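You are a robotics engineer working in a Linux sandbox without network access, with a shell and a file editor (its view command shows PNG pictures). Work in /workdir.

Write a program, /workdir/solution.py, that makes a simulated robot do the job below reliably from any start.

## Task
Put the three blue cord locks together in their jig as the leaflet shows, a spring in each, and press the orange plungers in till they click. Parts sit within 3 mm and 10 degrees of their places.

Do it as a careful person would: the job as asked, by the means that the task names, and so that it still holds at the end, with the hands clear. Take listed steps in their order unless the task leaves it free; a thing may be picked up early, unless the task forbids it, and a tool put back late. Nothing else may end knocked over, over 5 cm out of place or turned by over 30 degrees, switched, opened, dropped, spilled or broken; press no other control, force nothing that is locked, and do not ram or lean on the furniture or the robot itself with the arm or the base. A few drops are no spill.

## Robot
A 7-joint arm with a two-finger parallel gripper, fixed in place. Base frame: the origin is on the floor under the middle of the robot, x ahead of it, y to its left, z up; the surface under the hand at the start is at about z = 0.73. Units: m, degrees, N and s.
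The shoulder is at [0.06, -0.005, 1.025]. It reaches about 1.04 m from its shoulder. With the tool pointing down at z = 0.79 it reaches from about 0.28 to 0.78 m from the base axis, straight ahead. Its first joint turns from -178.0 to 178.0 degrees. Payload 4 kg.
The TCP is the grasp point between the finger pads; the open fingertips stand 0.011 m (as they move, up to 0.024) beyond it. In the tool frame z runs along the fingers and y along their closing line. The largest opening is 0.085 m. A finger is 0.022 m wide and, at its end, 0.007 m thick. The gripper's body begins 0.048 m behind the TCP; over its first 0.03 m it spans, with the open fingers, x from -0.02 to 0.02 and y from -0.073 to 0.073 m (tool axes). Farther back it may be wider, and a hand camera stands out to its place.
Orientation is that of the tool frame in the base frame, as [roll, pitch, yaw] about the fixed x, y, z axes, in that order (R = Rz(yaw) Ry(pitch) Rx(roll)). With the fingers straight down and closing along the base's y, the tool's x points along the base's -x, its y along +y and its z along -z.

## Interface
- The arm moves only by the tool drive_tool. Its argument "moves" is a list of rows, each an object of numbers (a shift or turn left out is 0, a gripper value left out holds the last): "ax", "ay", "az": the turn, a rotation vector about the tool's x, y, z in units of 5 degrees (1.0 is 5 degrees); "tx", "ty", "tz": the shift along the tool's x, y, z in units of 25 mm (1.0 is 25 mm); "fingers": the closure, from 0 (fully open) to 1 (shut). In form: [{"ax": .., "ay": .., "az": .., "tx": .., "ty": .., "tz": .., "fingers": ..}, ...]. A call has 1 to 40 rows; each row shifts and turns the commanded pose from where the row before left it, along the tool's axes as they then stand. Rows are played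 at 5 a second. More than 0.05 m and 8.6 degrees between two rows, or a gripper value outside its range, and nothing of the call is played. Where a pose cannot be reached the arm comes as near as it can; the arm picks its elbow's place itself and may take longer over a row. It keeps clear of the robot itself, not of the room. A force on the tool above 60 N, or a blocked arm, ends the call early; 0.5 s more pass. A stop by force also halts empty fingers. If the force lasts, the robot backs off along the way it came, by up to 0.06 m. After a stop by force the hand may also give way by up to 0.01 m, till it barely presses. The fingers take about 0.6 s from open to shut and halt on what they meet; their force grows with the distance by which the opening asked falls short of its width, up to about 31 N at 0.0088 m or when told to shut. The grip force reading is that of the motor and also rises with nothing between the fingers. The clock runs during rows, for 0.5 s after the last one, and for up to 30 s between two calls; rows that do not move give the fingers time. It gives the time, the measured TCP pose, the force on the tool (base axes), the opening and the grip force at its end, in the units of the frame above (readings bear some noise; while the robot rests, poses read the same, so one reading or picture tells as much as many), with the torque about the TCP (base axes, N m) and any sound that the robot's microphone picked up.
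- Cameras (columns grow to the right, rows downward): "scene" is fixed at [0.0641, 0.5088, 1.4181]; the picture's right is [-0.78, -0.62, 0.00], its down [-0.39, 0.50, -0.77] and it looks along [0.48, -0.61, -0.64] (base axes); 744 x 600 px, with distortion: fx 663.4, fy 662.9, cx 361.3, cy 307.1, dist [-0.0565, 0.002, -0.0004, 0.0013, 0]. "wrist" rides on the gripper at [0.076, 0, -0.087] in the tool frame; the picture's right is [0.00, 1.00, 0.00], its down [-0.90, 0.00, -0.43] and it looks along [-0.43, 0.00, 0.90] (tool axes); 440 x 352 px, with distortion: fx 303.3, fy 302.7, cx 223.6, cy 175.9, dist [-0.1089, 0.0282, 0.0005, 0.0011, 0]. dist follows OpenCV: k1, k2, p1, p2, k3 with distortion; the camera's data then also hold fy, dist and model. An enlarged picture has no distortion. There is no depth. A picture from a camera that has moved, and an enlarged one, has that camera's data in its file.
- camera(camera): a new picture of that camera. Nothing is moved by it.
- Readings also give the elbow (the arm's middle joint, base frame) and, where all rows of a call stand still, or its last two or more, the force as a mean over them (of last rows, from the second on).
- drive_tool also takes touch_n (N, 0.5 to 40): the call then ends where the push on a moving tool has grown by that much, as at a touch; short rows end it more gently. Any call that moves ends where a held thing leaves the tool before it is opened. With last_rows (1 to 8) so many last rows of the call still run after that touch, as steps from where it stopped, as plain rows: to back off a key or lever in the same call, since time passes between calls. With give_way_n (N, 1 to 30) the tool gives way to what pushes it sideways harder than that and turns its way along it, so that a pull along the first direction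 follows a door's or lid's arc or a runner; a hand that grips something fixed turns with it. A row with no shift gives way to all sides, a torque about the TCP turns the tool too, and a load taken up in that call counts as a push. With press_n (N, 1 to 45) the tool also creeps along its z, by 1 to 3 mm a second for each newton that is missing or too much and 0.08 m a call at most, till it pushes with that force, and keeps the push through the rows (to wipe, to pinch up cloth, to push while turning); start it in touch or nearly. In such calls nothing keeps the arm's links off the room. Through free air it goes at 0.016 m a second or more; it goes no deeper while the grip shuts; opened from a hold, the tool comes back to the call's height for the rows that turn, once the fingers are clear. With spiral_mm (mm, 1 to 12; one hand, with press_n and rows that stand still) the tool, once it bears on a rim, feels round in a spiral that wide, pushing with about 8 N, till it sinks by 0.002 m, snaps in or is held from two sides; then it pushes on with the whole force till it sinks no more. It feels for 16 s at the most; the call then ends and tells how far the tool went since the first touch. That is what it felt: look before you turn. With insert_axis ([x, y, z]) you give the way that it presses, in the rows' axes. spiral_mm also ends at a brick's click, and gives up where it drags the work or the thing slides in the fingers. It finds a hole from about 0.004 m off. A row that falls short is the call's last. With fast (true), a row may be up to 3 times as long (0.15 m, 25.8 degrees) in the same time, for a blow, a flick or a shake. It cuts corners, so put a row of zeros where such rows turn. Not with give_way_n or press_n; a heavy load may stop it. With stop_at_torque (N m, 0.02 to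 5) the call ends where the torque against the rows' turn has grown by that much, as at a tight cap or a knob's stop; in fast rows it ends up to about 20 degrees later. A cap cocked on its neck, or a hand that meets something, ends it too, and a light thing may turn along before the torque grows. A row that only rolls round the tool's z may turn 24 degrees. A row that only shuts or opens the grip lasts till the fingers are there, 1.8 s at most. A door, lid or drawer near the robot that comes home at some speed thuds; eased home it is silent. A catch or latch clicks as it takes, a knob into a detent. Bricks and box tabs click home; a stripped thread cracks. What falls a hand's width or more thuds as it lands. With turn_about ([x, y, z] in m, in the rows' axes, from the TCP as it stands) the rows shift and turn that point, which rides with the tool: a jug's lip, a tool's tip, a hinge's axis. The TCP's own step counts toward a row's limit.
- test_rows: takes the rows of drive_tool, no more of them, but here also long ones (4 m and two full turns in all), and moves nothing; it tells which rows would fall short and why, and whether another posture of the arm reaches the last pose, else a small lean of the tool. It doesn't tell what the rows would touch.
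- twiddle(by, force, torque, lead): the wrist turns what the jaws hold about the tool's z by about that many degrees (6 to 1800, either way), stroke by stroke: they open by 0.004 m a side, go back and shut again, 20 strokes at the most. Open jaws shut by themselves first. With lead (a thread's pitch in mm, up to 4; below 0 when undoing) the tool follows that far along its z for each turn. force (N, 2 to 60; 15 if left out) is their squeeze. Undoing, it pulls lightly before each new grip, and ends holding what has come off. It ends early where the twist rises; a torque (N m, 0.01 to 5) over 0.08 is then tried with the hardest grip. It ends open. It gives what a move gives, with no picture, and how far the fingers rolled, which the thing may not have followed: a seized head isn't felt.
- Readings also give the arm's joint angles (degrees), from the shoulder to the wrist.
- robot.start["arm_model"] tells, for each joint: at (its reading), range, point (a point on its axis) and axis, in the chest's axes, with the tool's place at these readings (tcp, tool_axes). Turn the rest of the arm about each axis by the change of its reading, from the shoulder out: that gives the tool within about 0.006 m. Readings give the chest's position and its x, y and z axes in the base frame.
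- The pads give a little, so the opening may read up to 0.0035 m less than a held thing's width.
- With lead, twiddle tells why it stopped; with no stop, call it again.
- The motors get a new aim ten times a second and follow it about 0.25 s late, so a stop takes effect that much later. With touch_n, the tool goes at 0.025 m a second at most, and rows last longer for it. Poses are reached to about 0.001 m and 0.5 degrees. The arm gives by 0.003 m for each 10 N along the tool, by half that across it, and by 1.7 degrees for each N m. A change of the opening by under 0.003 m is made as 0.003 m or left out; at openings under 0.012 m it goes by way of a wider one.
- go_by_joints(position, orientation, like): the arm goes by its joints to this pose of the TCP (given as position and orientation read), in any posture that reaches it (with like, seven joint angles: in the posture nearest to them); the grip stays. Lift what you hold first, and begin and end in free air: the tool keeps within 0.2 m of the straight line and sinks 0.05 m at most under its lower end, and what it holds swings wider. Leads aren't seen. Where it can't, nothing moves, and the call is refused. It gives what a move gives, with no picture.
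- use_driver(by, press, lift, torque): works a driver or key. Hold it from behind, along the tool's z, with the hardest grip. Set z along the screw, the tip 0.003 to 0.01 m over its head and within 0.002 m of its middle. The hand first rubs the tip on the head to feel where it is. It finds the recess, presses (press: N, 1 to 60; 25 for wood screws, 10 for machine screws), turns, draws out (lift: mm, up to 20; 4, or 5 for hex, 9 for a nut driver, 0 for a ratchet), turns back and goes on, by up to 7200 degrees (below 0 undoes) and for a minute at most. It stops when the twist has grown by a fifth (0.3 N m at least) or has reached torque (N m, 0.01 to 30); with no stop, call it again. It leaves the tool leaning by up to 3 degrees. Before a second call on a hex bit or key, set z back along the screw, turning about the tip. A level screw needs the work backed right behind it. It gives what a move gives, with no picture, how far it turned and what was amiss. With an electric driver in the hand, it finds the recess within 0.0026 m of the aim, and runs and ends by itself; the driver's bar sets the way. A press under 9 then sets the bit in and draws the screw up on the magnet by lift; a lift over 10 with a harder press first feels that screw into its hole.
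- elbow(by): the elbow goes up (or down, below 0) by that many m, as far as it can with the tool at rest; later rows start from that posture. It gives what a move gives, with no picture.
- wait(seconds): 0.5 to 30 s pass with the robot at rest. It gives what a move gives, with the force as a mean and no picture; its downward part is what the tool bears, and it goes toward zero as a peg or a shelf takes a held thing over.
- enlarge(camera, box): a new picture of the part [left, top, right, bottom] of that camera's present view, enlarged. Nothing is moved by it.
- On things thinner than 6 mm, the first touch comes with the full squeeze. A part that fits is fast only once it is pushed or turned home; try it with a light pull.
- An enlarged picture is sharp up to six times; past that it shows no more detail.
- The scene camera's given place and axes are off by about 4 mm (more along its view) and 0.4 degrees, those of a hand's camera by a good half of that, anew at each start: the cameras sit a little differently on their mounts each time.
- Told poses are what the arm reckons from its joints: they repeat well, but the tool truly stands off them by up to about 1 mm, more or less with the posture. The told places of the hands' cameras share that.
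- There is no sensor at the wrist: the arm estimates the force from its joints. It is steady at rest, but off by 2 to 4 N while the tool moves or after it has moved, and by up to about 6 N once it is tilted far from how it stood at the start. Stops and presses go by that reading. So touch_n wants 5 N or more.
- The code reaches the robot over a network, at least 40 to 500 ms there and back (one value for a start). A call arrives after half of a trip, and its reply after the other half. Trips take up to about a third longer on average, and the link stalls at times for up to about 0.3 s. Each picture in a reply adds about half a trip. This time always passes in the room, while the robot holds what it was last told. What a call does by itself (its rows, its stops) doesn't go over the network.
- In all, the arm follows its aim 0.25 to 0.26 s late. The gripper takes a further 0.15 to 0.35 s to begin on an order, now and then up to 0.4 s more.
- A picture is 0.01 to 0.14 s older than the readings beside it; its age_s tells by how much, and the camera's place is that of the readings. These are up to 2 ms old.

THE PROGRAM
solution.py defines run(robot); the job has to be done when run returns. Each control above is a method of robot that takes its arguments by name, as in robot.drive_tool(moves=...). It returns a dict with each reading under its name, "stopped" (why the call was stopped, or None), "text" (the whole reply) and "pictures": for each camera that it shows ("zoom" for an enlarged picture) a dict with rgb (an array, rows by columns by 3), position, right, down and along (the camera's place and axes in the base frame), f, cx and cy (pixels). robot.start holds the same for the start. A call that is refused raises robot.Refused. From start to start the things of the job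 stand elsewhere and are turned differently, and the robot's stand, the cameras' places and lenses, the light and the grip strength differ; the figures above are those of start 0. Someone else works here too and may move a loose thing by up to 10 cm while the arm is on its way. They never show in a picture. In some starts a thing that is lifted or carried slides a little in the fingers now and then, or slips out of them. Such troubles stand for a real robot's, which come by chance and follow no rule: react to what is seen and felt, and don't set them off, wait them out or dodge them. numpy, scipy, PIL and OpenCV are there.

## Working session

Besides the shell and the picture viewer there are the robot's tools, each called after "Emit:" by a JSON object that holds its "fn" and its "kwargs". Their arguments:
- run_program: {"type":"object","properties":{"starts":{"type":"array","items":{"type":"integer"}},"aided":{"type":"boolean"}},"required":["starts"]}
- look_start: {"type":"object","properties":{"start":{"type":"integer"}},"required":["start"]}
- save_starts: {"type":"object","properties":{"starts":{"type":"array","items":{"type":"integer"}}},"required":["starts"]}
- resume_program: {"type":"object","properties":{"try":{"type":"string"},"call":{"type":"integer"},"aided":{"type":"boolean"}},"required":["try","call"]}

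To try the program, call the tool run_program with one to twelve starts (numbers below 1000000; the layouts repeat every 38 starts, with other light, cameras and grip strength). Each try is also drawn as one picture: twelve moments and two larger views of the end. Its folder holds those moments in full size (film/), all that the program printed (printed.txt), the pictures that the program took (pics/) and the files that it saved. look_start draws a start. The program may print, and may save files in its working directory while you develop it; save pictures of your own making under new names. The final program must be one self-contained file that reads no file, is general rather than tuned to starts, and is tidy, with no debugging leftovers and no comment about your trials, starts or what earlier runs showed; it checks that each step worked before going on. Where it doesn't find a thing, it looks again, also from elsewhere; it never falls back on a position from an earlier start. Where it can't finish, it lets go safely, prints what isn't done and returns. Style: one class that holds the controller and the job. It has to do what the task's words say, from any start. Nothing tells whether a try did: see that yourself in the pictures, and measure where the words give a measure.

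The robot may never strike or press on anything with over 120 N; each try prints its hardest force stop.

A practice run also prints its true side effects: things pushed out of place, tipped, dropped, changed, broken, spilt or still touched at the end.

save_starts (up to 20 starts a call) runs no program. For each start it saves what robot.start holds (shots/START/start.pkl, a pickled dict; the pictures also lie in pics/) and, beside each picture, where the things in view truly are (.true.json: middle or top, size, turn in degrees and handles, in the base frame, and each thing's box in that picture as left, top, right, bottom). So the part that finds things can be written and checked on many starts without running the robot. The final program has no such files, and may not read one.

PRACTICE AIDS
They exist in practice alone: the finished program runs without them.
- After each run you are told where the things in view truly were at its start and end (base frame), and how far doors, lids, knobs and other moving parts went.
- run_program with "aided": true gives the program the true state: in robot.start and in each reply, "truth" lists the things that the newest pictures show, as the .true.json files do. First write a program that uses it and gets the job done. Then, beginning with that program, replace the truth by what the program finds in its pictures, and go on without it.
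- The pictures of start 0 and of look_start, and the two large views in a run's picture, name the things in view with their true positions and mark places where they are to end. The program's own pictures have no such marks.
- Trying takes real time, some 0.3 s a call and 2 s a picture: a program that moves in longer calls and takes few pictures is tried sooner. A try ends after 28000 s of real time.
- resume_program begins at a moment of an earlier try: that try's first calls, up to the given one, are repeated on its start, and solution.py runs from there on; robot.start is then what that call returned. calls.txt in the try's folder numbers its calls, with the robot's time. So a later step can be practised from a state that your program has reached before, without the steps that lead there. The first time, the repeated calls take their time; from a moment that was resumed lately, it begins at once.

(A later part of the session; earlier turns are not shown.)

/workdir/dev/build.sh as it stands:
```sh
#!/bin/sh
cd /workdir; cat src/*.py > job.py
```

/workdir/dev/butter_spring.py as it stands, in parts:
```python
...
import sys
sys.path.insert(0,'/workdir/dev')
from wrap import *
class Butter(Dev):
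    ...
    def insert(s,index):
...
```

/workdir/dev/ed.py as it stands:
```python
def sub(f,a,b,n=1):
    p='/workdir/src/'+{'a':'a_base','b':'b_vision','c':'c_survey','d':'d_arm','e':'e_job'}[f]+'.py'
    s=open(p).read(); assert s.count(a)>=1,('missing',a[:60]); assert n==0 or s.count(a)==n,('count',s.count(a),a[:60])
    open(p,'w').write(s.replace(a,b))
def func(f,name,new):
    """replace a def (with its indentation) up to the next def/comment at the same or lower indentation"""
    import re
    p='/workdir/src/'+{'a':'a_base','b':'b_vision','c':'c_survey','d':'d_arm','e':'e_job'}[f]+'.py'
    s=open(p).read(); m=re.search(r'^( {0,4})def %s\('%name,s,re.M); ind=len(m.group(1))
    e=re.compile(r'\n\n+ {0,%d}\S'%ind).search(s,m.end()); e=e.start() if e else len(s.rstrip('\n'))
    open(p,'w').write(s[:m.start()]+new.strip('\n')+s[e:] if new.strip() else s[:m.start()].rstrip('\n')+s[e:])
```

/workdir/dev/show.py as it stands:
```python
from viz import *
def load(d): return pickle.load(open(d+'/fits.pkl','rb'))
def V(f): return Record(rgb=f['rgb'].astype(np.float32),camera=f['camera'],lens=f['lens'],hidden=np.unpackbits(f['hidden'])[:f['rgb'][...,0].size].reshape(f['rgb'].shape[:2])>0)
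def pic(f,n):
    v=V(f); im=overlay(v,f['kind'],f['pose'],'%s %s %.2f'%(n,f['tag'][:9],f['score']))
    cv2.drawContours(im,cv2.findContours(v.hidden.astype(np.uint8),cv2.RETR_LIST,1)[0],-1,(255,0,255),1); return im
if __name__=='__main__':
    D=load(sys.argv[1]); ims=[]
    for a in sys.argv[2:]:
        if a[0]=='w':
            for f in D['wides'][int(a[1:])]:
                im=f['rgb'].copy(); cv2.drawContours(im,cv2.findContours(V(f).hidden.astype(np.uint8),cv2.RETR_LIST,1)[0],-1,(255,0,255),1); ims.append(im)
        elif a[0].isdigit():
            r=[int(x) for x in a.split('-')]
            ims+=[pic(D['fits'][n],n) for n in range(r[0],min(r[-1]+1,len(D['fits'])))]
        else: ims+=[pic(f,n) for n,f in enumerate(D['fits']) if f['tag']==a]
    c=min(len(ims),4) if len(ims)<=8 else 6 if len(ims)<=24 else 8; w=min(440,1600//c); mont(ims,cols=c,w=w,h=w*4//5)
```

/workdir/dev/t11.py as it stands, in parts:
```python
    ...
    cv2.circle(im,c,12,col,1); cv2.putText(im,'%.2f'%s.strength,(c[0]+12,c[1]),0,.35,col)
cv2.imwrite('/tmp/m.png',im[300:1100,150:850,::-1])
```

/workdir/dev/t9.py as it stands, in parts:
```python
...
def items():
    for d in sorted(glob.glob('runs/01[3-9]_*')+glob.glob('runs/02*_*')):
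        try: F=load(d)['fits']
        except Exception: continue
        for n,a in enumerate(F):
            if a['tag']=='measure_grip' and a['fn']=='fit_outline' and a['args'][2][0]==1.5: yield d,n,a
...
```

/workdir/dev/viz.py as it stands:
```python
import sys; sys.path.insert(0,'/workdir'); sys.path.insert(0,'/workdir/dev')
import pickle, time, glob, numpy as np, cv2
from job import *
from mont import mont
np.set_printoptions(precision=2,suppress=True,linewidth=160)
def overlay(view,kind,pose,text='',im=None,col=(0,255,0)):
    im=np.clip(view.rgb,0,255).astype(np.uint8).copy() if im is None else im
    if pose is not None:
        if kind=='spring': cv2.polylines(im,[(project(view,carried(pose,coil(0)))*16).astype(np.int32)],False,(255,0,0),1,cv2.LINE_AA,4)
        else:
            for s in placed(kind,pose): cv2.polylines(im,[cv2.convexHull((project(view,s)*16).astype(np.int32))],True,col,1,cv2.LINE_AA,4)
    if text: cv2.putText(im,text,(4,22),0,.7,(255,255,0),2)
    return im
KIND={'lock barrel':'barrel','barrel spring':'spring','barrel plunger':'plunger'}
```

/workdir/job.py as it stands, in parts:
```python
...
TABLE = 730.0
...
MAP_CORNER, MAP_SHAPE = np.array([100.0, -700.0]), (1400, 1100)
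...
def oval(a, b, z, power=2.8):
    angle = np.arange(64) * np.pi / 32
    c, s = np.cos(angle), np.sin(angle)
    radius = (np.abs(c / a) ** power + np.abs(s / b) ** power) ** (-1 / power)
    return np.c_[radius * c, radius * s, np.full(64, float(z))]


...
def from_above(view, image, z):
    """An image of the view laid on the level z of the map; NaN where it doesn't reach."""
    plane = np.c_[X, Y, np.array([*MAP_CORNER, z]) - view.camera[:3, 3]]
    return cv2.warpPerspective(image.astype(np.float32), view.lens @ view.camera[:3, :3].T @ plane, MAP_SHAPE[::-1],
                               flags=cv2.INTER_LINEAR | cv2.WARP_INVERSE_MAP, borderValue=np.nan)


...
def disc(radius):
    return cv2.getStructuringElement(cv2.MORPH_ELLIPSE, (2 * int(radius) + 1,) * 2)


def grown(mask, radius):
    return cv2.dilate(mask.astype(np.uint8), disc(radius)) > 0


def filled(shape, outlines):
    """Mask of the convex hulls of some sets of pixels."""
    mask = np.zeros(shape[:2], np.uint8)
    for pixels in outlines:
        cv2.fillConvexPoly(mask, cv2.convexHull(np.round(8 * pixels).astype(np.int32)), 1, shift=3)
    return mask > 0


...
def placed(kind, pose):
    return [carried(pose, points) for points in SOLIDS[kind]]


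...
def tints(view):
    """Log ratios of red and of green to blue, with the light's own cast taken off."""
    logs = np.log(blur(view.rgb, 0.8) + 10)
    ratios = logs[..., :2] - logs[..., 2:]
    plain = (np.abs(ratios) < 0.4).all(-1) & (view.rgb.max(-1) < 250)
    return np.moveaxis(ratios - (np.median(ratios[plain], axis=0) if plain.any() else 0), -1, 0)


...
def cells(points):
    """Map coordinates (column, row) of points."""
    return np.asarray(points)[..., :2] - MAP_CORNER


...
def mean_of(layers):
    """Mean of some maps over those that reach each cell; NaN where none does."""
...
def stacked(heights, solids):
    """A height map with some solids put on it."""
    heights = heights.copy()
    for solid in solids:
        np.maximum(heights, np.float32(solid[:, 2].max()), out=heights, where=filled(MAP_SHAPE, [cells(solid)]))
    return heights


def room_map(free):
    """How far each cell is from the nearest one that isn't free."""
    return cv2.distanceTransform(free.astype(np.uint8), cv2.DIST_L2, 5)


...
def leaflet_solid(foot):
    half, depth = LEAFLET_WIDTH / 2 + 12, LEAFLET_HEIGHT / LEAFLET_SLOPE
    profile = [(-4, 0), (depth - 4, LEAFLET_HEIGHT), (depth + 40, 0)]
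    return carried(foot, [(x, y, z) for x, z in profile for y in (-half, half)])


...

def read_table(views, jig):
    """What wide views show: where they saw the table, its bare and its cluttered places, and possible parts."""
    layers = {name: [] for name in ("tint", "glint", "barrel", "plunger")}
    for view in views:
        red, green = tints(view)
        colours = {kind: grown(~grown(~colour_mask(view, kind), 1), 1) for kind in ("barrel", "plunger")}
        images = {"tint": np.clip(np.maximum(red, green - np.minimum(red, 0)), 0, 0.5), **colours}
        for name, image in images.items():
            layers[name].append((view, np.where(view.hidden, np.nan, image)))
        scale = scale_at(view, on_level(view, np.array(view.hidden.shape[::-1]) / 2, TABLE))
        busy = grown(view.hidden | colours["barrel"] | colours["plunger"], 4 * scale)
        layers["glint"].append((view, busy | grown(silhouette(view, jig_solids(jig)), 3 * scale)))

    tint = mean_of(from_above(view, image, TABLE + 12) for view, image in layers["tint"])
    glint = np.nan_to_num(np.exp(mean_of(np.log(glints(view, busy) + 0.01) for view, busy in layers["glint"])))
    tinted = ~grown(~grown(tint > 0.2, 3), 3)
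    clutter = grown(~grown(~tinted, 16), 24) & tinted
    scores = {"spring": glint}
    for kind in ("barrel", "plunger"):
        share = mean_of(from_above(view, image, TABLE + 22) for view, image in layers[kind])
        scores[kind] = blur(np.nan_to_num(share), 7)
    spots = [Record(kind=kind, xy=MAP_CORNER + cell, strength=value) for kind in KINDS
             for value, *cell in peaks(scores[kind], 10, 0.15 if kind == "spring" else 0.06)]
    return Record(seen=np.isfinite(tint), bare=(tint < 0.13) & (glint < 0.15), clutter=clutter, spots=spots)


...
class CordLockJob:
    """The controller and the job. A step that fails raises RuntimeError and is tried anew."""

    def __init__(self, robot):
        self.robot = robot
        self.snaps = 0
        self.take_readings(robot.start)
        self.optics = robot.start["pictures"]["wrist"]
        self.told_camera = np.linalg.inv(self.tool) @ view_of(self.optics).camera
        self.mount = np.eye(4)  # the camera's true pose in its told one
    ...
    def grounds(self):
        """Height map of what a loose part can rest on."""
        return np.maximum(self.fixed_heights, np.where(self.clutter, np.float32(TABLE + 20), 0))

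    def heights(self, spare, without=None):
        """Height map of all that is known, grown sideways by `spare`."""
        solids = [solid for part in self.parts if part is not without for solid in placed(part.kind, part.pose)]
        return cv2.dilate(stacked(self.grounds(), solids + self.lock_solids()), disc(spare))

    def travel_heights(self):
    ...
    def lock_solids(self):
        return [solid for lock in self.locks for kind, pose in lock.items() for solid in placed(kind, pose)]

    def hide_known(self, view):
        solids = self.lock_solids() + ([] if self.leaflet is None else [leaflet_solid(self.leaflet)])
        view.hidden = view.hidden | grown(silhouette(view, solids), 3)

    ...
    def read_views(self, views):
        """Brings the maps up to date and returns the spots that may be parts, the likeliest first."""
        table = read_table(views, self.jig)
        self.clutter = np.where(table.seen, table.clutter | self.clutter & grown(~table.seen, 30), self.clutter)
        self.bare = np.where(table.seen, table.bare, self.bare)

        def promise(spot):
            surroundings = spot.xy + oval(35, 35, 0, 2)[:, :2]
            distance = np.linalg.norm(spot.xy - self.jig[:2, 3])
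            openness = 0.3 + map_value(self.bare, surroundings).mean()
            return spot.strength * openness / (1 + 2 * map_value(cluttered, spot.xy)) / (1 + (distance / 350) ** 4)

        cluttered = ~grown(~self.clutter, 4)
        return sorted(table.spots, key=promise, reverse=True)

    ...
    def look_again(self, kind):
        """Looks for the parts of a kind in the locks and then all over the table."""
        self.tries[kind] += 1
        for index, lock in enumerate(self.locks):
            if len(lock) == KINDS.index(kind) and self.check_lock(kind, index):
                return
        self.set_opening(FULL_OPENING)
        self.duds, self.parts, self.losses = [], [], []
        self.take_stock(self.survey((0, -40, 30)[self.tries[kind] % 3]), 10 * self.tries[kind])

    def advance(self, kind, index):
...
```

```bash
cd /workdir && for r in 36 10 1 27; do echo == $r; grep -e "^t[0-9]" -e DROP -e '!!' runs/024_start$r/log.txt | grep -v check_spot | sed -e 's/  */ /g' -e 's/RuntimeError//' -e 's/\] \[.*//' | cut -c1-60 | awk '/spring/{f=1} f' | tr '\n' ';' | cut -c1-3300; echo; done
```

```text
== 36
t451 pick spring[ 686.3 -230.8 738. ]; DROP spring 0 [-1.9 0.3] 783;t480 recover;t480 check_lock spring 0;t484 pick spring[ 711.2 -123.5 777. ];t505 put_down 0.0;t524 pick spring[621.7 100.2 738. ];t552 insert 0;t563 check_lock spring 0;t567 pick spring[ 547.8 -209.3 738. ];t590 recover;t590 check_lock spring 1;t593 search_near spring[695.9 -77.9];t607 scan_jig;t607 pick spring[812.5 98.5 738. ];t631 put_down 0.0;t641 pick spring[687.8 130.7 738. ];t662 insert 1;t677 check_lock spring 1;t681 pick spring[ 664.7 -111.8 736. ];t705 put_down 90.0;t719 pick spring[647.8 70.7 736. ];t745 put_down -90.0;t762 pick spring[567.8 70.7 736. ];t790 put_down 10.0; !! put_down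 ('the spring left the fingers') [628.5 78.1 817;t795 recover;t795 search_near spring[626.8 83.8];t810 scan_jig;t810 pick spring[621.1 84.3 738. ]; DROP spring 2 [2.8 0.7] 784;t834 recover;t834 check_lock spring 2;t838 pick spring[705.7 -13.5 777. ];t864 put_down 10.0;t880 pick spring[647.8 70.7 738.9];t904 insert 2;t920 check_lock spring 2;t923 pick plunger[ 618.2 -216.1 746.1];t941 insert 0;t956 check_lock plunger 0;t958 pick plunger[ 648. -361.7 746.1];t979 insert 1;t998 check_lock plunger 1;t999 pick plunger[ 742.8 -319.8 746. ];t1023 put_down 0.0;t1033 pick plunger[ 667.8 -229.3 746.1];t1055 insert 2;t1069 check_lock plunger 2;t1071 press 0;t1071 check_lock plunger 0;t1086 press 1;t1086 check_lock plunger 1;t1099 press 2;t1099 check_lock plunger 2;

== 10
t363 pick spring[ 627.4 -218. 738. ];t392 recover;t392 search_near spring[ 638.5 -169.5];t410 scan_jig;t410 pick spring[487. 132.9 738. ];t441 insert 0;t457 check_lock spring 0;t460 pick spring[ 662.2 -142.7 736. ];t493 put_down -10.0;t508 pick spring[ 578.1 -160.2 738.9]; DROP spring 1 [-0.3 -0.8] 809;t545 recover;t545 check_lock spring 1;t549 pick spring[ 623. -216.6 736. ];t578 put_down -10.0;t593 pick spring[ 578.1 -160.2 738.9]; DROP spring 2 [-2.2 -3.1] 806;t627 recover;t627 check_lock spring 2;t631 search_near spring[655.7 31.5];t650 scan_jig;t650 pick spring[759. -45.2 736. ];t677 put_down -90.0;t692 pick spring[ 678.1 -180.2 736. ];t719 put_down 10.0;t735 pick spring[ 598.1 -160.2 738.9];t762 insert 2;t781 check_lock spring 2;t784 pick plunger[740.6 -56.5 746.1];t803 insert 0;t821 check_lock plunger 0;t823 pick plunger[ 717.5 -254.5 746.1];t842 insert 1;t862 check_lock plunger 1;t864 pick plunger[ 449.8 -156.8 746.1];t888 insert 2;t907 check_lock plunger 2;t909 press 0;t909 check_lock plunger 0;t928 press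 1;t928 check_lock plunger 1;t947 press 2;t947 check_lock plunger 2;

== 1
t224 pick spring[576.2 38. 738. ]; DROP spring 0 [ 3.2 -0.8] 791;t255 recover;t255 check_lock spring 0;t259 pick spring[658.1 -26.9 777. ];t283 put_down 10.0;t301 pick spring[571.3 -58.6 738. ];t324 insert 0;t339 check_lock spring 0;t342 pick spring[ 619.1 -128.9 738.9]; DROP spring 1 [-0.4 -2.1] 790;t371 recover;t371 check_lock spring 1;t375 pick spring[656.6 28.2 777. ];t402 put_down 10.0;t424 pick spring[559.1 111.1 738.9];t454 insert 1;t471 check_lock spring 1;t475 drag spring[475.8 8.2 738. ];t492 search_near spring[453.5 -25.1];t508 scan_jig;t522 look_again spring;t522 check_lock spring 2;t530 survey -40;t583 scan_jig;t609 pick spring[462.8 -17.8 736. ];t656 put_down 90.0;t673 pick spring[579.1 -88.9 736. ];t703 put_down -10.0;t722 pick spring[ 639.1 -148.9 738.9]; DROP spring 2 [-1.2 1. ] 801;t761 recover;t761 check_lock spring 2;t765 pick plunger[569.4 -6.2 746.1];t786 insert 0;t804 check_lock plunger 0;t806 pick plunger[488.1 83. 746.1];t834 insert 1;t855 check_lock plunger 1;t857 pick plunger[ 548.7 -187.7 746.1];t882 insert 2;t901 check_lock plunger 2;t903 press 0;t903 check_lock plunger 0;t923 press 1;t923 check_lock plunger 1;t942 press 2;t942 check_lock plunger 2;

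== 27
t248 pick spring[639.7 169. 738. ]; !! pick ('a spring is not where it was') [638.8 168.1 796. ;t270 recover;t272 search_near spring[639.8 168.2];t288 scan_jig;t288 pick spring[ 682.5 -205.1 738. ]; DROP spring 0 [-0.9 -4.7] 801;t324 recover;t324 check_lock spring 0;t328 pick spring[ 560.5 -273.9 738. ]; DROP spring 1 [-4.7 -3. ] 816;t366 recover;t366 check_lock spring 1;t371 pick spring[559.3 -22.6 777. ];t402 put_down -10.0;t422 pick spring[ 478.1 -141.3 738.9]; !! pick ('the spring left the fingers') [ 475.8 -141.5 790.;t456 recover;t458 search_near spring[ 475.8 -141.5];t475 scan_jig;t475 pick spring[686.5 202.2 738. ];t514 insert 1;t536 check_lock spring 1;t540 pick spring[ 470.1 -153.2 736. ];t574 put_down 10.0;t596 pick spring[ 498.1 -221.3 738.9]; DROP spring 2 [ 0.6 -2.3] 808;t642 recover;t642 check_lock spring 2;t646 pick spring[555.6 33.4 777. ];t676 put_down 10.0;t695 pick spring[498.1 118.7 738.9];t725 insert 2;t739 check_lock spring 2;t743 pick plunger[603. -33. 746.];t764 insert 0;t785 check_lock plunger 0;t787 pick plunger[623.3 60.6 746. ];t814 insert 1;t834 check_lock plunger 1;t836 pick plunger[ 598.9 -153. 746. ]; !! pick ('the plunger left the fingers') [ 598.9 -152. 805.;t861 recover;t861 search_near plunger[ 598.9 -152.3];t871 pick plunger[ 584.9 -150.7 738.7];t904 put_down 82.0; !! put_down ('the plunger left the fingers') [ 494.1 -170.4;t910 recover;t910 search_near plunger[ 502.5 -146.8];t920 pick plunger[ 500.4 -101.4 738.7];t947 put_down 0.0;t968 pick plunger[ 518.1 -181.3 746.1];t1001 insert 2;t1023 check_lock plunger 2;t1025 press 0;t1025 check_lock plunger 0;t1049 press 1;t1049 check_lock plunger 1;t1068 press 2;t1068 check_lock plunger 2;
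```

```bash
cd /workdir && grep -n -e "plan_grasp" -e "^t[0-9]" -e wide runs/024_start1/log.txt | grep -v check_spot | sed 's/  */ /g' | cut -c1-125 | awk '/plan_grasp spring/{f=1} f' | head -48; ls -d runs/*_start1 runs/*_start39
```

```text
97: plan_grasp spring [576.2 38. 737. ] yaw/tilt [240. 0.] w 12 gap 8 direct True rest 0 cost 0.4
98:t224 pick spring[576.2 38. 738. ]
99: wide4 [('p', 488, 83, 0.83), ('p', 571, -6, 0.73), ('s', 571, -59, 0.61), ('s', 574, 39, 0.49), ('s', 473, 6, 0.64), ('s'
102: plan_grasp spring [576.3 37.7 737. ] yaw/tilt [240. 0.] w 12 gap 8 direct True rest 0 cost 0.3
104:t255 recover
105:t255 check_lock spring 0
108: plan_grasp spring [656.9 -26.9 775.4] yaw/tilt [-0.5 0. ] w 12 gap 8 direct False rest 10 cost 6.5
109:t259 pick spring[658.1 -26.9 777. ]
110: wide5 [('p', 570, -5, 0.74), ('p', 488, 84, 0.76), ('p', 546, -194, 0.75), ('s', 413, 45, 0.62), ('s', 530, 42, 0.49), (
113: plan_grasp spring [656.6 -25.7 775.4] yaw/tilt [-0.5 0. ] w 12 gap 8 direct False rest 10 cost 6.2
114:t283 put_down 10.0
117: wide6 [('p', 556, -182, 0.72), ('s', 507, -81, 0.59), ('s', 522, -81, 0.53), ('s', 581, -55, 0.35), ('s', 425, -71, 0.41
120: plan_grasp spring [571.3 -58.6 737. ] yaw/tilt [30. 0.] w 12 gap 8 direct True rest 0 cost 0.1
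121:t301 pick spring[571.3 -58.6 738. ]
122: wide7 [('p', 489, 86, 0.71), ('s', 572, -58, 0.58), ('p', 571, -1, 0.52), ('s', 529, 43, 0.38), ('s', 621, -123, 0.29), 
129: plan_grasp spring [570.7 -57.7 737. ] yaw/tilt [30. 0.] w 12 gap 8 direct True rest 0 cost 0.1
130:t324 insert 0
137:t339 check_lock spring 0
139: plan_grasp spring [ 618.6 -129.3 737.8] yaw/tilt [105. 0.] w 12 gap 8 direct True rest 0 cost 0.4
140:t342 pick spring[ 619.1 -128.9 738.9]
141: wide8 [('s', 622, -129, 0.58), ('p', 548, -196, 0.59), ('s', 553, -172, 0.28), ('s', 510, -85, 0.28), ('s', 683, -313, 0
146: plan_grasp spring [ 622.3 -128.3 737. ] yaw/tilt [105. 0.] w 12 gap 8 direct True rest 0 cost 0.3
148:t371 recover
149:t371 check_lock spring 1
152: plan_grasp spring [657.8 28.2 775.5] yaw/tilt [1.1 0. ] w 12 gap 8 direct False rest -10 cost 6.5
153:t375 pick spring[656.6 28.2 777. ]
154: wide9 [('p', 571, -5, 0.78), ('p', 486, 83, 0.69), ('s', 414, 28, 0.62), ('s', 532, 43, 0.5), ('s', 511, -83, 0.52), ('p
157: plan_grasp spring [657.1 28.4 776.5] yaw/tilt [1.1 5. ] w 12 gap 8 direct False rest 10 cost 7.8
158:t402 put_down 10.0
161: wide10 [('p', 570, -13, 0.75), ('p', 488, 85, 0.86), ('p', 549, -204, 0.76), ('s', 528, 58, 0.59), ('s', 528, 38, 0.67),
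170: plan_grasp spring [559.3 110.4 737.8] yaw/tilt [15. 0.] w 12 gap 8 direct True rest 0 cost 0.3
171:t424 pick spring[559.1 111.1 738.9]
172: wide11 [('s', 532, 40, 0.76), ('p', 568, -16, 0.68), ('p', 483, 80, 0.69), ('s', 559, 120, 0.58), ('s', 411, 143, 0.76),
175: plan_grasp spring [558.4 120.6 737. ] yaw/tilt [15. 0.] w 12 gap 8 direct True rest 0 cost 0.0
176:t454 insert 1
183:t471 check_lock spring 1
185: plan_grasp None
186:t475 drag spring[475.8 8.2 738. ]
188:t492 search_near spring[453.5 -25.1]
189: wide12 [('p', 572, -3, 0.69), ('p', 489, 86, 0.7), ('p', 553, -196, 0.58), ('s', 362, -18, 0.37), ('s', 494, -62, 0.26),
196:t508 scan_jig
207:t522 look_again spring
208:t522 check_lock spring 2
211:t530 survey -40
212: wide13 [('p', 570, -4, 0.66), ('p', 488, 85, 0.69), ('p', 550, -186, 0.53), ('s', 494, 96, 0.28), ('s', 409, 112, 0.34),
223:t583 scan_jig
236: plan_grasp spring [462.8 -17.8 739.2] yaw/tilt [231. -45.] w 12 gap 3 direct False rest -10 cost 14.1
237:t609 pick spring[462.8 -17.8 736. ]
runs/004_start1
runs/005_start1
runs/006_start1
runs/016_start39
runs/024_start1
```

```bash
cd /workdir && cat > dev/t15.py <<'E'
"""how the clutter map changes over a run"""
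import sys
sys.path.insert(0,'/workdir');sys.path.insert(0,'/workdir/dev')
from show import *
D=load(sys.argv[1]); JIG=D['jig']; cx,cy=map(int,sys.argv[2:4]); N=int(sys.argv[4])
j=CordLockJob.__new__(CordLockJob); j.jig=JIG; j.clutter=np.zeros(MAP_SHAPE,bool); j.bare=np.zeros(MAP_SHAPE,bool); ims=[]
for n,w in enumerate(D['wides'][:N]):
    views=[V(f) for f in w]; old=j.clutter.copy(); j.read_views(views)
    rgb=np.dstack([mean_of(from_above(v,np.where(v.hidden,np.nan,v.rgb[...,c]),TABLE+12) for v in views) for c in range(3)])
    c,r=cells([cx,cy]).astype(int); sl=np.s_[r-90:r+90,c-70:c+70]
    if np.isnan(rgb[sl]).all(): continue
    im=cv2.resize(np.nan_to_num(rgb[sl]).astype(np.uint8),None,fx=2,fy=2)
    cv2.drawContours(im,cv2.findContours(cv2.resize(j.clutter[sl].astype(np.uint8),None,fx=2,fy=2),cv2.RETR_LIST,1)[0],-1,(255,0,255),1)
    cv2.putText(im,str(n),(5,20),0,.6,(255,255,0),2); ims.append(im)
while len(ims)%6: ims.append(ims[0]*0)
cv2.imwrite('/tmp/m.png',np.vstack([np.hstack(ims[i:i+6]) for i in range(0,len(ims),6)])[...,::-1])
E
python3 dev/t15.py runs/024_start1 502 -10 13
```

```text
(no output)
```

View /tmp/m.png

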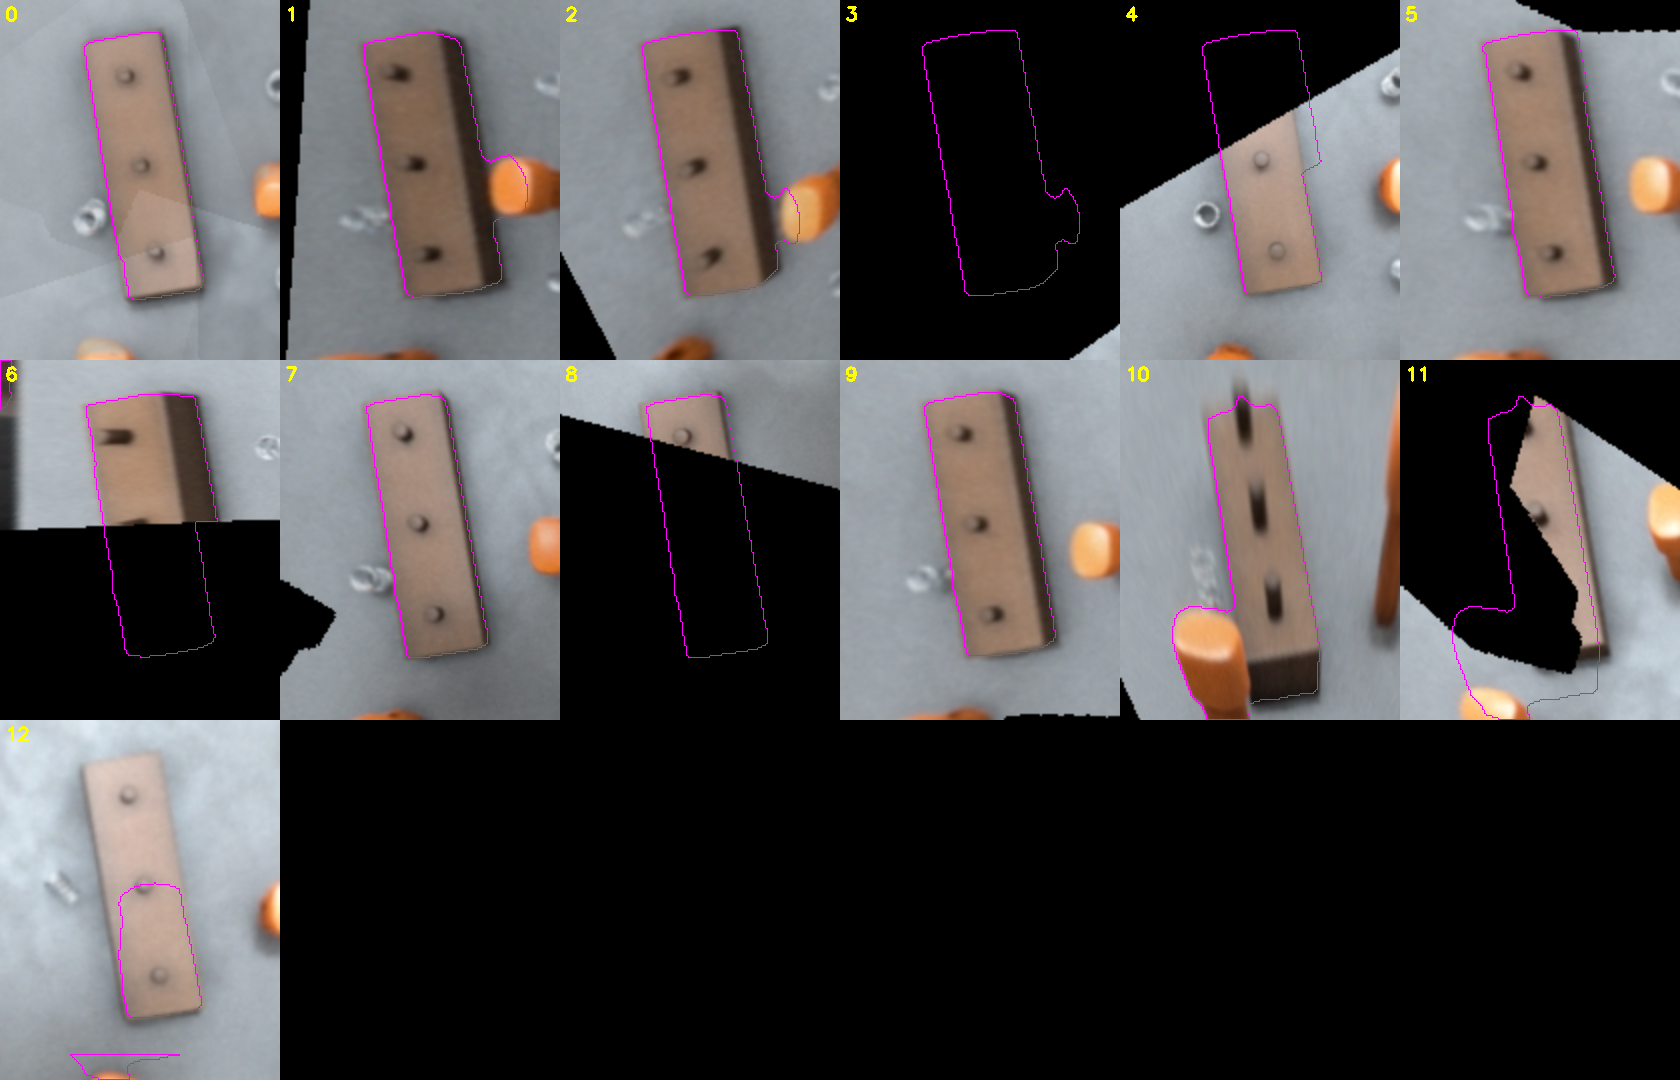

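```bash
cd /workdir && python3 - <<'E'
import sys; sys.path.insert(0,'dev')
from ed import *
sub('c','''def read_table(views, jig):
''','''def steeply_seen(view):
    """Map of the part of the table that lies within 50 degrees of straight down from a camera."""
    radius = 1.2 * (view.camera[2, 3] - TABLE)
    return filled(MAP_SHAPE, [cells(view.camera[:3, 3] + oval(radius, radius, 0, 2))])


def read_table(views, jig):
''')
sub('c','''    tint = mean_of(from_above(view, image, TABLE + 12) for view, image in layers["tint"])
''','''    tint = mean_of(np.where(steeply_seen(view), from_above(view, image, TABLE + 12), np.nan)
                   for view, image in layers["tint"])
''')
sub('e','''        self.clutter = np.where(table.seen, table.clutter | self.clutter & grown(~table.seen, 30), self.clutter)
''','''        changed = room_map(~table.clutter | grown(self.clutter, 16)) < 60
        self.clutter = np.where(table.seen & changed, table.clutter, self.clutter)
''')
sub('e','''        solids = self.lock_solids() + ([] if self.leaflet is None else [leaflet_solid(self.leaflet)])
''','''        solids = self.lock_solids() + self.part_solids()
        solids += [] if self.leaflet is None else [leaflet_solid(self.leaflet)]
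''')
sub('e','''    def hide_known(self, view):
''','''    def part_solids(self, without=None):
        return [solid for part in self.parts if part is not without for solid in placed(part.kind, part.pose)]

    def hide_known(self, view):
''')
sub('e','''        solids = [solid for part in self.parts if part is not without for solid in placed(part.kind, part.pose)]
        return cv2.dilate(stacked(self.grounds(), solids + self.lock_solids()), disc(spare))
''','''        return cv2.dilate(stacked(self.grounds(), self.part_solids(without) + self.lock_solids()), disc(spare))
''')
sub('e','''        self.duds, self.parts, self.losses = [], [], []
''','''        self.duds, self.parts, self.losses = [], [], []
        self.clutter = np.zeros(MAP_SHAPE, bool)
''')
E
dev/build.sh; python3 dev/t15.py runs/024_start1 502 -10 13
```

```text
(no output)
```

View /tmp/m.png

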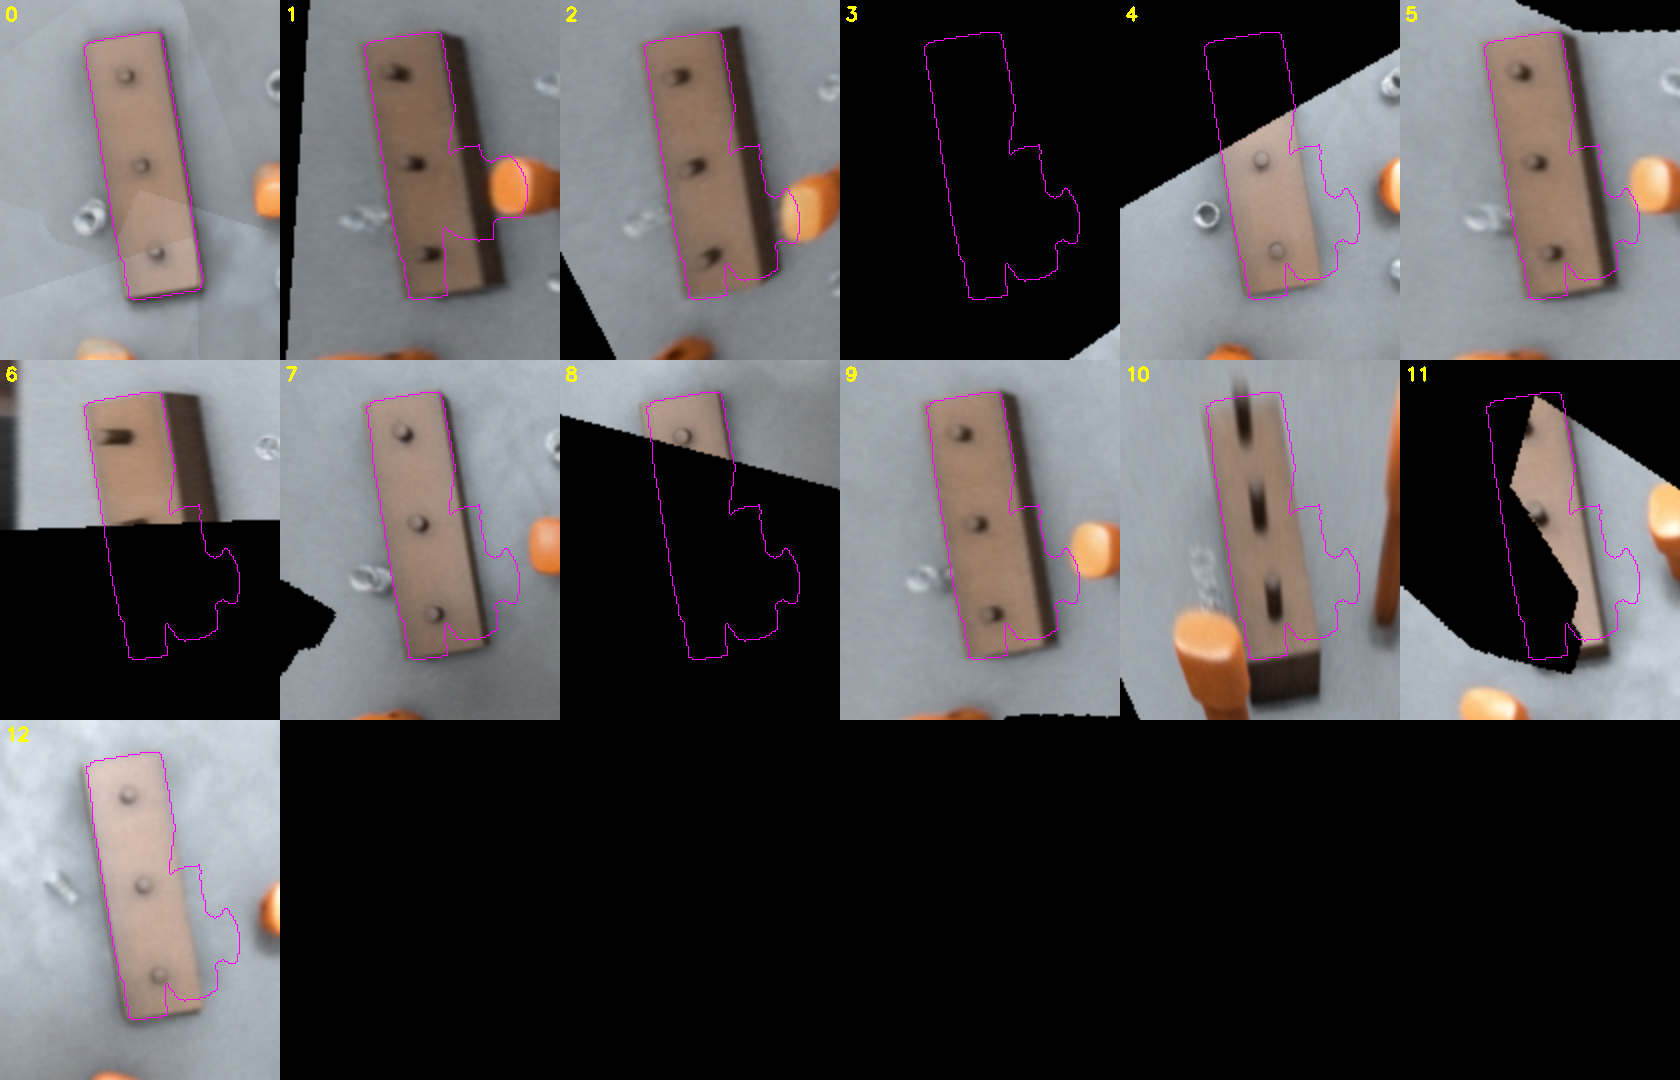

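```bash
cd /workdir && python3 - <<'E'
import sys; sys.path.insert(0,'dev')
from ed import *
sub('e','''        changed = room_map(~table.clutter | grown(self.clutter, 16)) < 60
        self.clutter = np.where(table.seen & changed, table.clutter, self.clutter)
''','''        newcomers = (room_map(table.clutter) > 15) & ~grown(self.clutter, 8)
        self.clutter = np.where(room_map(~newcomers) < 100, table.clutter | self.clutter & ~table.bare, self.clutter)
''')
E
dev/build.sh; python3 dev/t15.py runs/024_start1 502 -10 13; python3 - <<'E'
import cv2
im=cv2.imread('/tmp/m.png'); cv2.imwrite('/tmp/m.png',cv2.resize(im,None,fx=.55,fy=.55,interpolation=cv2.INTER_AREA))
E
```

```text
(no output)
```

View /tmp/m.png

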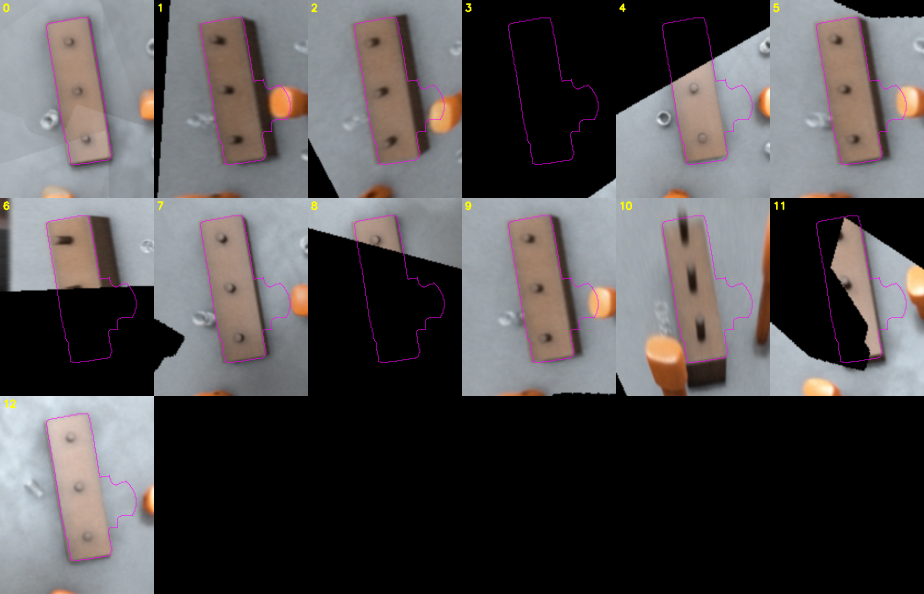

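```bash
cd /workdir && sed -i 's/(room_map(table.clutter) > 15) \& ~grown(self.clutter, 8)/(room_map(table.clutter) > 15) \& ~grown(self.clutter, 22)/' src/e_job.py && dev/build.sh && cat > dev/t16.py <<'E'
"""how the clutter map changes over runs"""
import sys,glob
sys.path.insert(0,'/workdir');sys.path.insert(0,'/workdir/dev')
from show import *
cv2.setNumThreads(1)
def one(r):
    D=load(r); JIG=D['jig']
    j=CordLockJob.__new__(CordLockJob); j.jig=JIG; j.clutter=np.zeros(MAP_SHAPE,bool); j.bare=np.zeros(MAP_SHAPE,bool); out=[]
    c,r_=cells(JIG[:2,3]).astype(int); sl=np.s_[r_-290:r_+290,max(c-260,0):c+110]; last=-1
    for n,w in enumerate(D['wides']):
        j.read_views([V(f) for f in w]); a=int(j.clutter[sl].sum())
        if abs(a-last)>60: out.append((n,a))
        last=a
    return r[5:],out,int(j.bare[sl].mean()*100)
from multiprocessing import Pool
for x in Pool(2).imap(one,sorted(glob.glob('runs/02[024]_*'))): print(*x)
E
timeout 570 python3 dev/t16.py
```

```text
020_start18 [(0, 5602), (2, 7360), (6, 7495), (8, 7883), (9, 7681)] 93
020_start40 [(0, 5407), (3, 6389), (8, 7930), (9, 8266)] 93
020_start41 [(0, 6252), (6, 8938), (9, 9069)] 92
020_start42 [(0, 5764), (4, 7431), (6, 8114), (8, 8045), (9, 9943), (15, 11451), (17, 12723)] 94
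020_start43 [(0, 6150), (2, 8564), (3, 11310), (5, 12368), (8, 11739), (9, 11920), (23, 10751)] 92
020_start45 [(0, 5116), (1, 6896), (2, 6491), (3, 5947), (6, 7121), (8, 7945)] 94
020_start46 [(0, 7276), (2, 8695), (4, 9586), (8, 9736), (9, 10619), (10, 10978), (13, 10625), (14, 11068), (18, 9833)] 92
020_start47 [(0, 5946), (2, 6626), (7, 6564), (10, 7155), (13, 7434)] 94
020_start48 [(0, 5893), (1, 7291), (2, 7172), (4, 8414), (9, 10049)] 94
020_start49 [(0, 5509), (3, 6688), (5, 7860), (9, 9153)] 92
020_start50 [(0, 5672), (3, 8000), (4, 7854), (5, 8877), (7, 10233), (8, 9884), (10, 10104), (13, 10816)] 86
020_start56 [(0, 5898), (2, 9063), (5, 10951), (8, 13053), (9, 13395)] 91
022_start13 [(0, 6030), (4, 7122), (5, 8241), (9, 8480), (10, 9272), (11, 9181), (20, 10049)] 92
022_start16 [(0, 5562), (2, 8005), (9, 7410), (14, 9742)] 92
022_start17 [(0, 5543), (2, 6921), (3, 7332), (4, 8168), (5, 9784), (8, 10697), (12, 12808)] 91
022_start19 [(0, 5555), (4, 6259), (11, 7386), (13, 7454), (17, 7378), (18, 9085), (19, 9344), (20, 9152), (21, 9078)] 93
022_start20 [(0, 6358), (3, 7041), (5, 7316), (17, 8857), (18, 9897)] 92
022_start22 [(0, 5850), (2, 7563), (3, 8749), (6, 9983), (20, 9515), (21, 10303)] 93
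022_start23 [(0, 5716), (2, 8530), (3, 9853), (4, 9258), (6, 9414), (9, 9334), (14, 10264), (15, 11886), (16, 11752), (17, 12390)] 92
022_start24 [(0, 5363), (2, 8918), (4, 9883), (11, 10554), (14, 9576), (15, 9981), (19, 9421)] 92
022_start26 [(0, 5272), (1, 8118), (2, 8413), (5, 8946)] 92
022_start7 [(0, 5881), (1, 8313), (2, 7749), (4, 8127), (5, 8436), (11, 9328), (12, 9432)] 93
022_start8 [(0, 7364), (2, 7778), (4, 9163), (7, 10059), (11, 11152), (12, 11229), (15, 12741)] 92
022_start9 [(0, 4979), (4, 7196), (5, 8175), (8, 7811), (12, 9034), (14, 8825), (18, 9671), (21, 8185)] 93
024_start1 [(0, 5769), (3, 6466), (4, 7447), (7, 9867), (11, 11619), (12, 11800), (14, 9871), (15, 9090)] 93
024_start10 [(0, 5415), (1, 7819), (2, 8048), (3, 7500), (7, 8487), (11, 7868), (15, 9363), (19, 10815)] 93
024_start13 [(0, 5993), (2, 7216), (3, 8327), (4, 9002)] 90
024_start24 [(0, 5355), (2, 6521), (4, 8941), (5, 9100), (6, 9186), (9, 9755), (17, 10882)] 91
024_start27 [(0, 5823), (1, 7640), (10, 10450), (11, 12571), (13, 13444), (24, 13670)] 92
024_start31 [(0, 5483), (1, 7028), (8, 8982)] 92
024_start36 [(0, 6648), (1, 9095), (2, 8752), (3, 10272), (4, 11556), (5, 11887), (6, 12410), (20, 12960), (31, 12863)] 91
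024_start5 [(0, 5439), (6, 7173), (9, 8255), (11, 7008)] 93
```

```bash
cd /workdir && python3 - <<'E'
import json,glob,re
out={}
for f in glob.glob('shots/*/pics/*.true.json'):
    d=json.load(open(f)); d=d if isinstance(d,list) else d.get('things',d)
    for t in d:
        if 'peg' in str(t.get('name')): out[int(f.split('/')[1])]=(t['middle'][:2],t.get('turn',t.get('turned')))
print(sorted(out.items()))
E
cat > dev/t17.py <<'E'
"""does the block ever move within a run"""
import sys,glob
sys.path.insert(0,'/workdir');sys.path.insert(0,'/workdir/dev')
from show import *
cv2.setNumThreads(1)
def one(r):
    try: D=load(r)
    except Exception: return r,-1
    JIG=D['jig']
    if JIG is None or not D.get('wides'): return r,-1
    T=read_table([V(f) for f in D['wides'][0]],JIG); c,r_=cells(JIG[:2,3]).astype(int); m=np.zeros(MAP_SHAPE,bool); m[r_-200:r_+200,max(c-230,0):c-50]=True
    core=(room_map(T.clutter)>10)&m; worst=(0,0)
    for n,w in enumerate(D['wides'][1:]):
        v=V(w[0]); red,green=tints(v); t=np.where(steeply_seen(v),from_above(v,np.where(v.hidden,np.nan,np.maximum(red,green-np.minimum(red,0))),TABLE+12),np.nan)
        worst=max(worst,(int((core&(t<.1)).sum()),n+1))
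    return r[5:],int(core.sum()),worst
from multiprocessing import Pool
print([x for x in Pool(2).imap(one,sorted(glob.glob('runs/01[4-9]_*')+glob.glob('runs/02[0124]_*'))) if x[1]>=0 and (x[1]<1500 or x[2][0]>50)])
E
timeout 500 python3 dev/t17.py
```

```text
[('014_start36', 2121, (441, 13)), ('015_start20', 2192, (780, 6)), ('020_start46', 2049, (712, 13)), ('021_start17', 2066, (116, 14)), ('021_start8', 2223, (140, 19)), ('022_start20', 2226, (847, 8)), ('022_start9', 2004, (169, 17)), ('024_start10', 2189, (755, 17)), ('024_start36', 2196, (621, 38))]Traceback (most recent call last):
  File "<stdin>", line 6, in <module>
KeyError: 'middle'
```

```bash
cd /workdir && python3 - <<'E'
import json,glob,re
out={}
for f in glob.glob('shots/*/pics/*.true.json'):
    d=json.load(open(f)); d=d if isinstance(d,list) else d.get('things',d)
    for t in d:
        if 'peg' in str(t.get('name')): out[int(f.split('/')[1])]=[v for k,v in t.items() if k.startswith(('mid','turn','cent','pos'))]; last=t
print(last); print(sorted(out.items()))
E
python3 - <<'E'
import sys
sys.path.insert(0,'/workdir');sys.path.insert(0,'/workdir/dev')
from show import *
ims=[]
for r,n in (('014_start36',13),('015_start20',6),('020_start46',13),('022_start20',8),('024_start10',17),('024_start36',38)):
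    v=V(load('/workdir/runs/'+r)['wides'][n][0]); ims.append(cv2.resize(v.rgb.astype(np.uint8),(400,320)))
cv2.imwrite('/tmp/m.png',np.vstack([np.hstack(ims[:3]),np.hstack(ims[3:])])[...,::-1])
E
```

```text
{'name': 'peg block', 'centre': [0.528, -0.07, 0.739], 'size': [0.13, 0.04, 0.019], 'yaw': -90.0, 'tilt': 0, 'foot_top_z': [0.73, 0.749], 'box': [366, 329, 460, 405]}
[(0, [[0.478, -0.02, 0.739]]), (1, [[0.502, -0.019, 0.739]]), (2, [[0.478, 0.13, 0.739]]), (3, [[0.528, 0.08, 0.739]]), (6, [[0.628, 0.03, 0.739]]), (7, [[0.528, -0.02, 0.739]]), (8, [[0.528, 0.13, 0.739]]), (9, [[0.578, 0.03, 0.739]]), (11, [[0.478, 0.08, 0.739]]), (13, [[0.478, 0.13, 0.739]]), (16, [[0.528, 0.03, 0.739]]), (17, [[0.578, -0.02, 0.739]]), (18, [[0.472, 0.041, 0.739]]), (19, [[0.428, 0.08, 0.739]]), (21, [[0.578, 0.03, 0.739]]), (23, [[0.428, -0.07, 0.739]]), (24, [[0.528, 0.08, 0.739]]), (25, [[0.528, 0.08, 0.739]]), (26, [[0.528, -0.07, 0.739]]), (27, [[0.428, -0.02, 0.739]]), (28, [[0.578, 0.08, 0.739]]), (29, [[0.478, 0.03, 0.739]]), (30, [[0.428, 0.08, 0.739]]), (31, [[0.578, 0.08, 0.739]]), (32, [[0.625, -0.117, 0.739]]), (34, [[0.528, -0.07, 0.739]]), (37, [[0.578, -0.02, 0.739]])]
```

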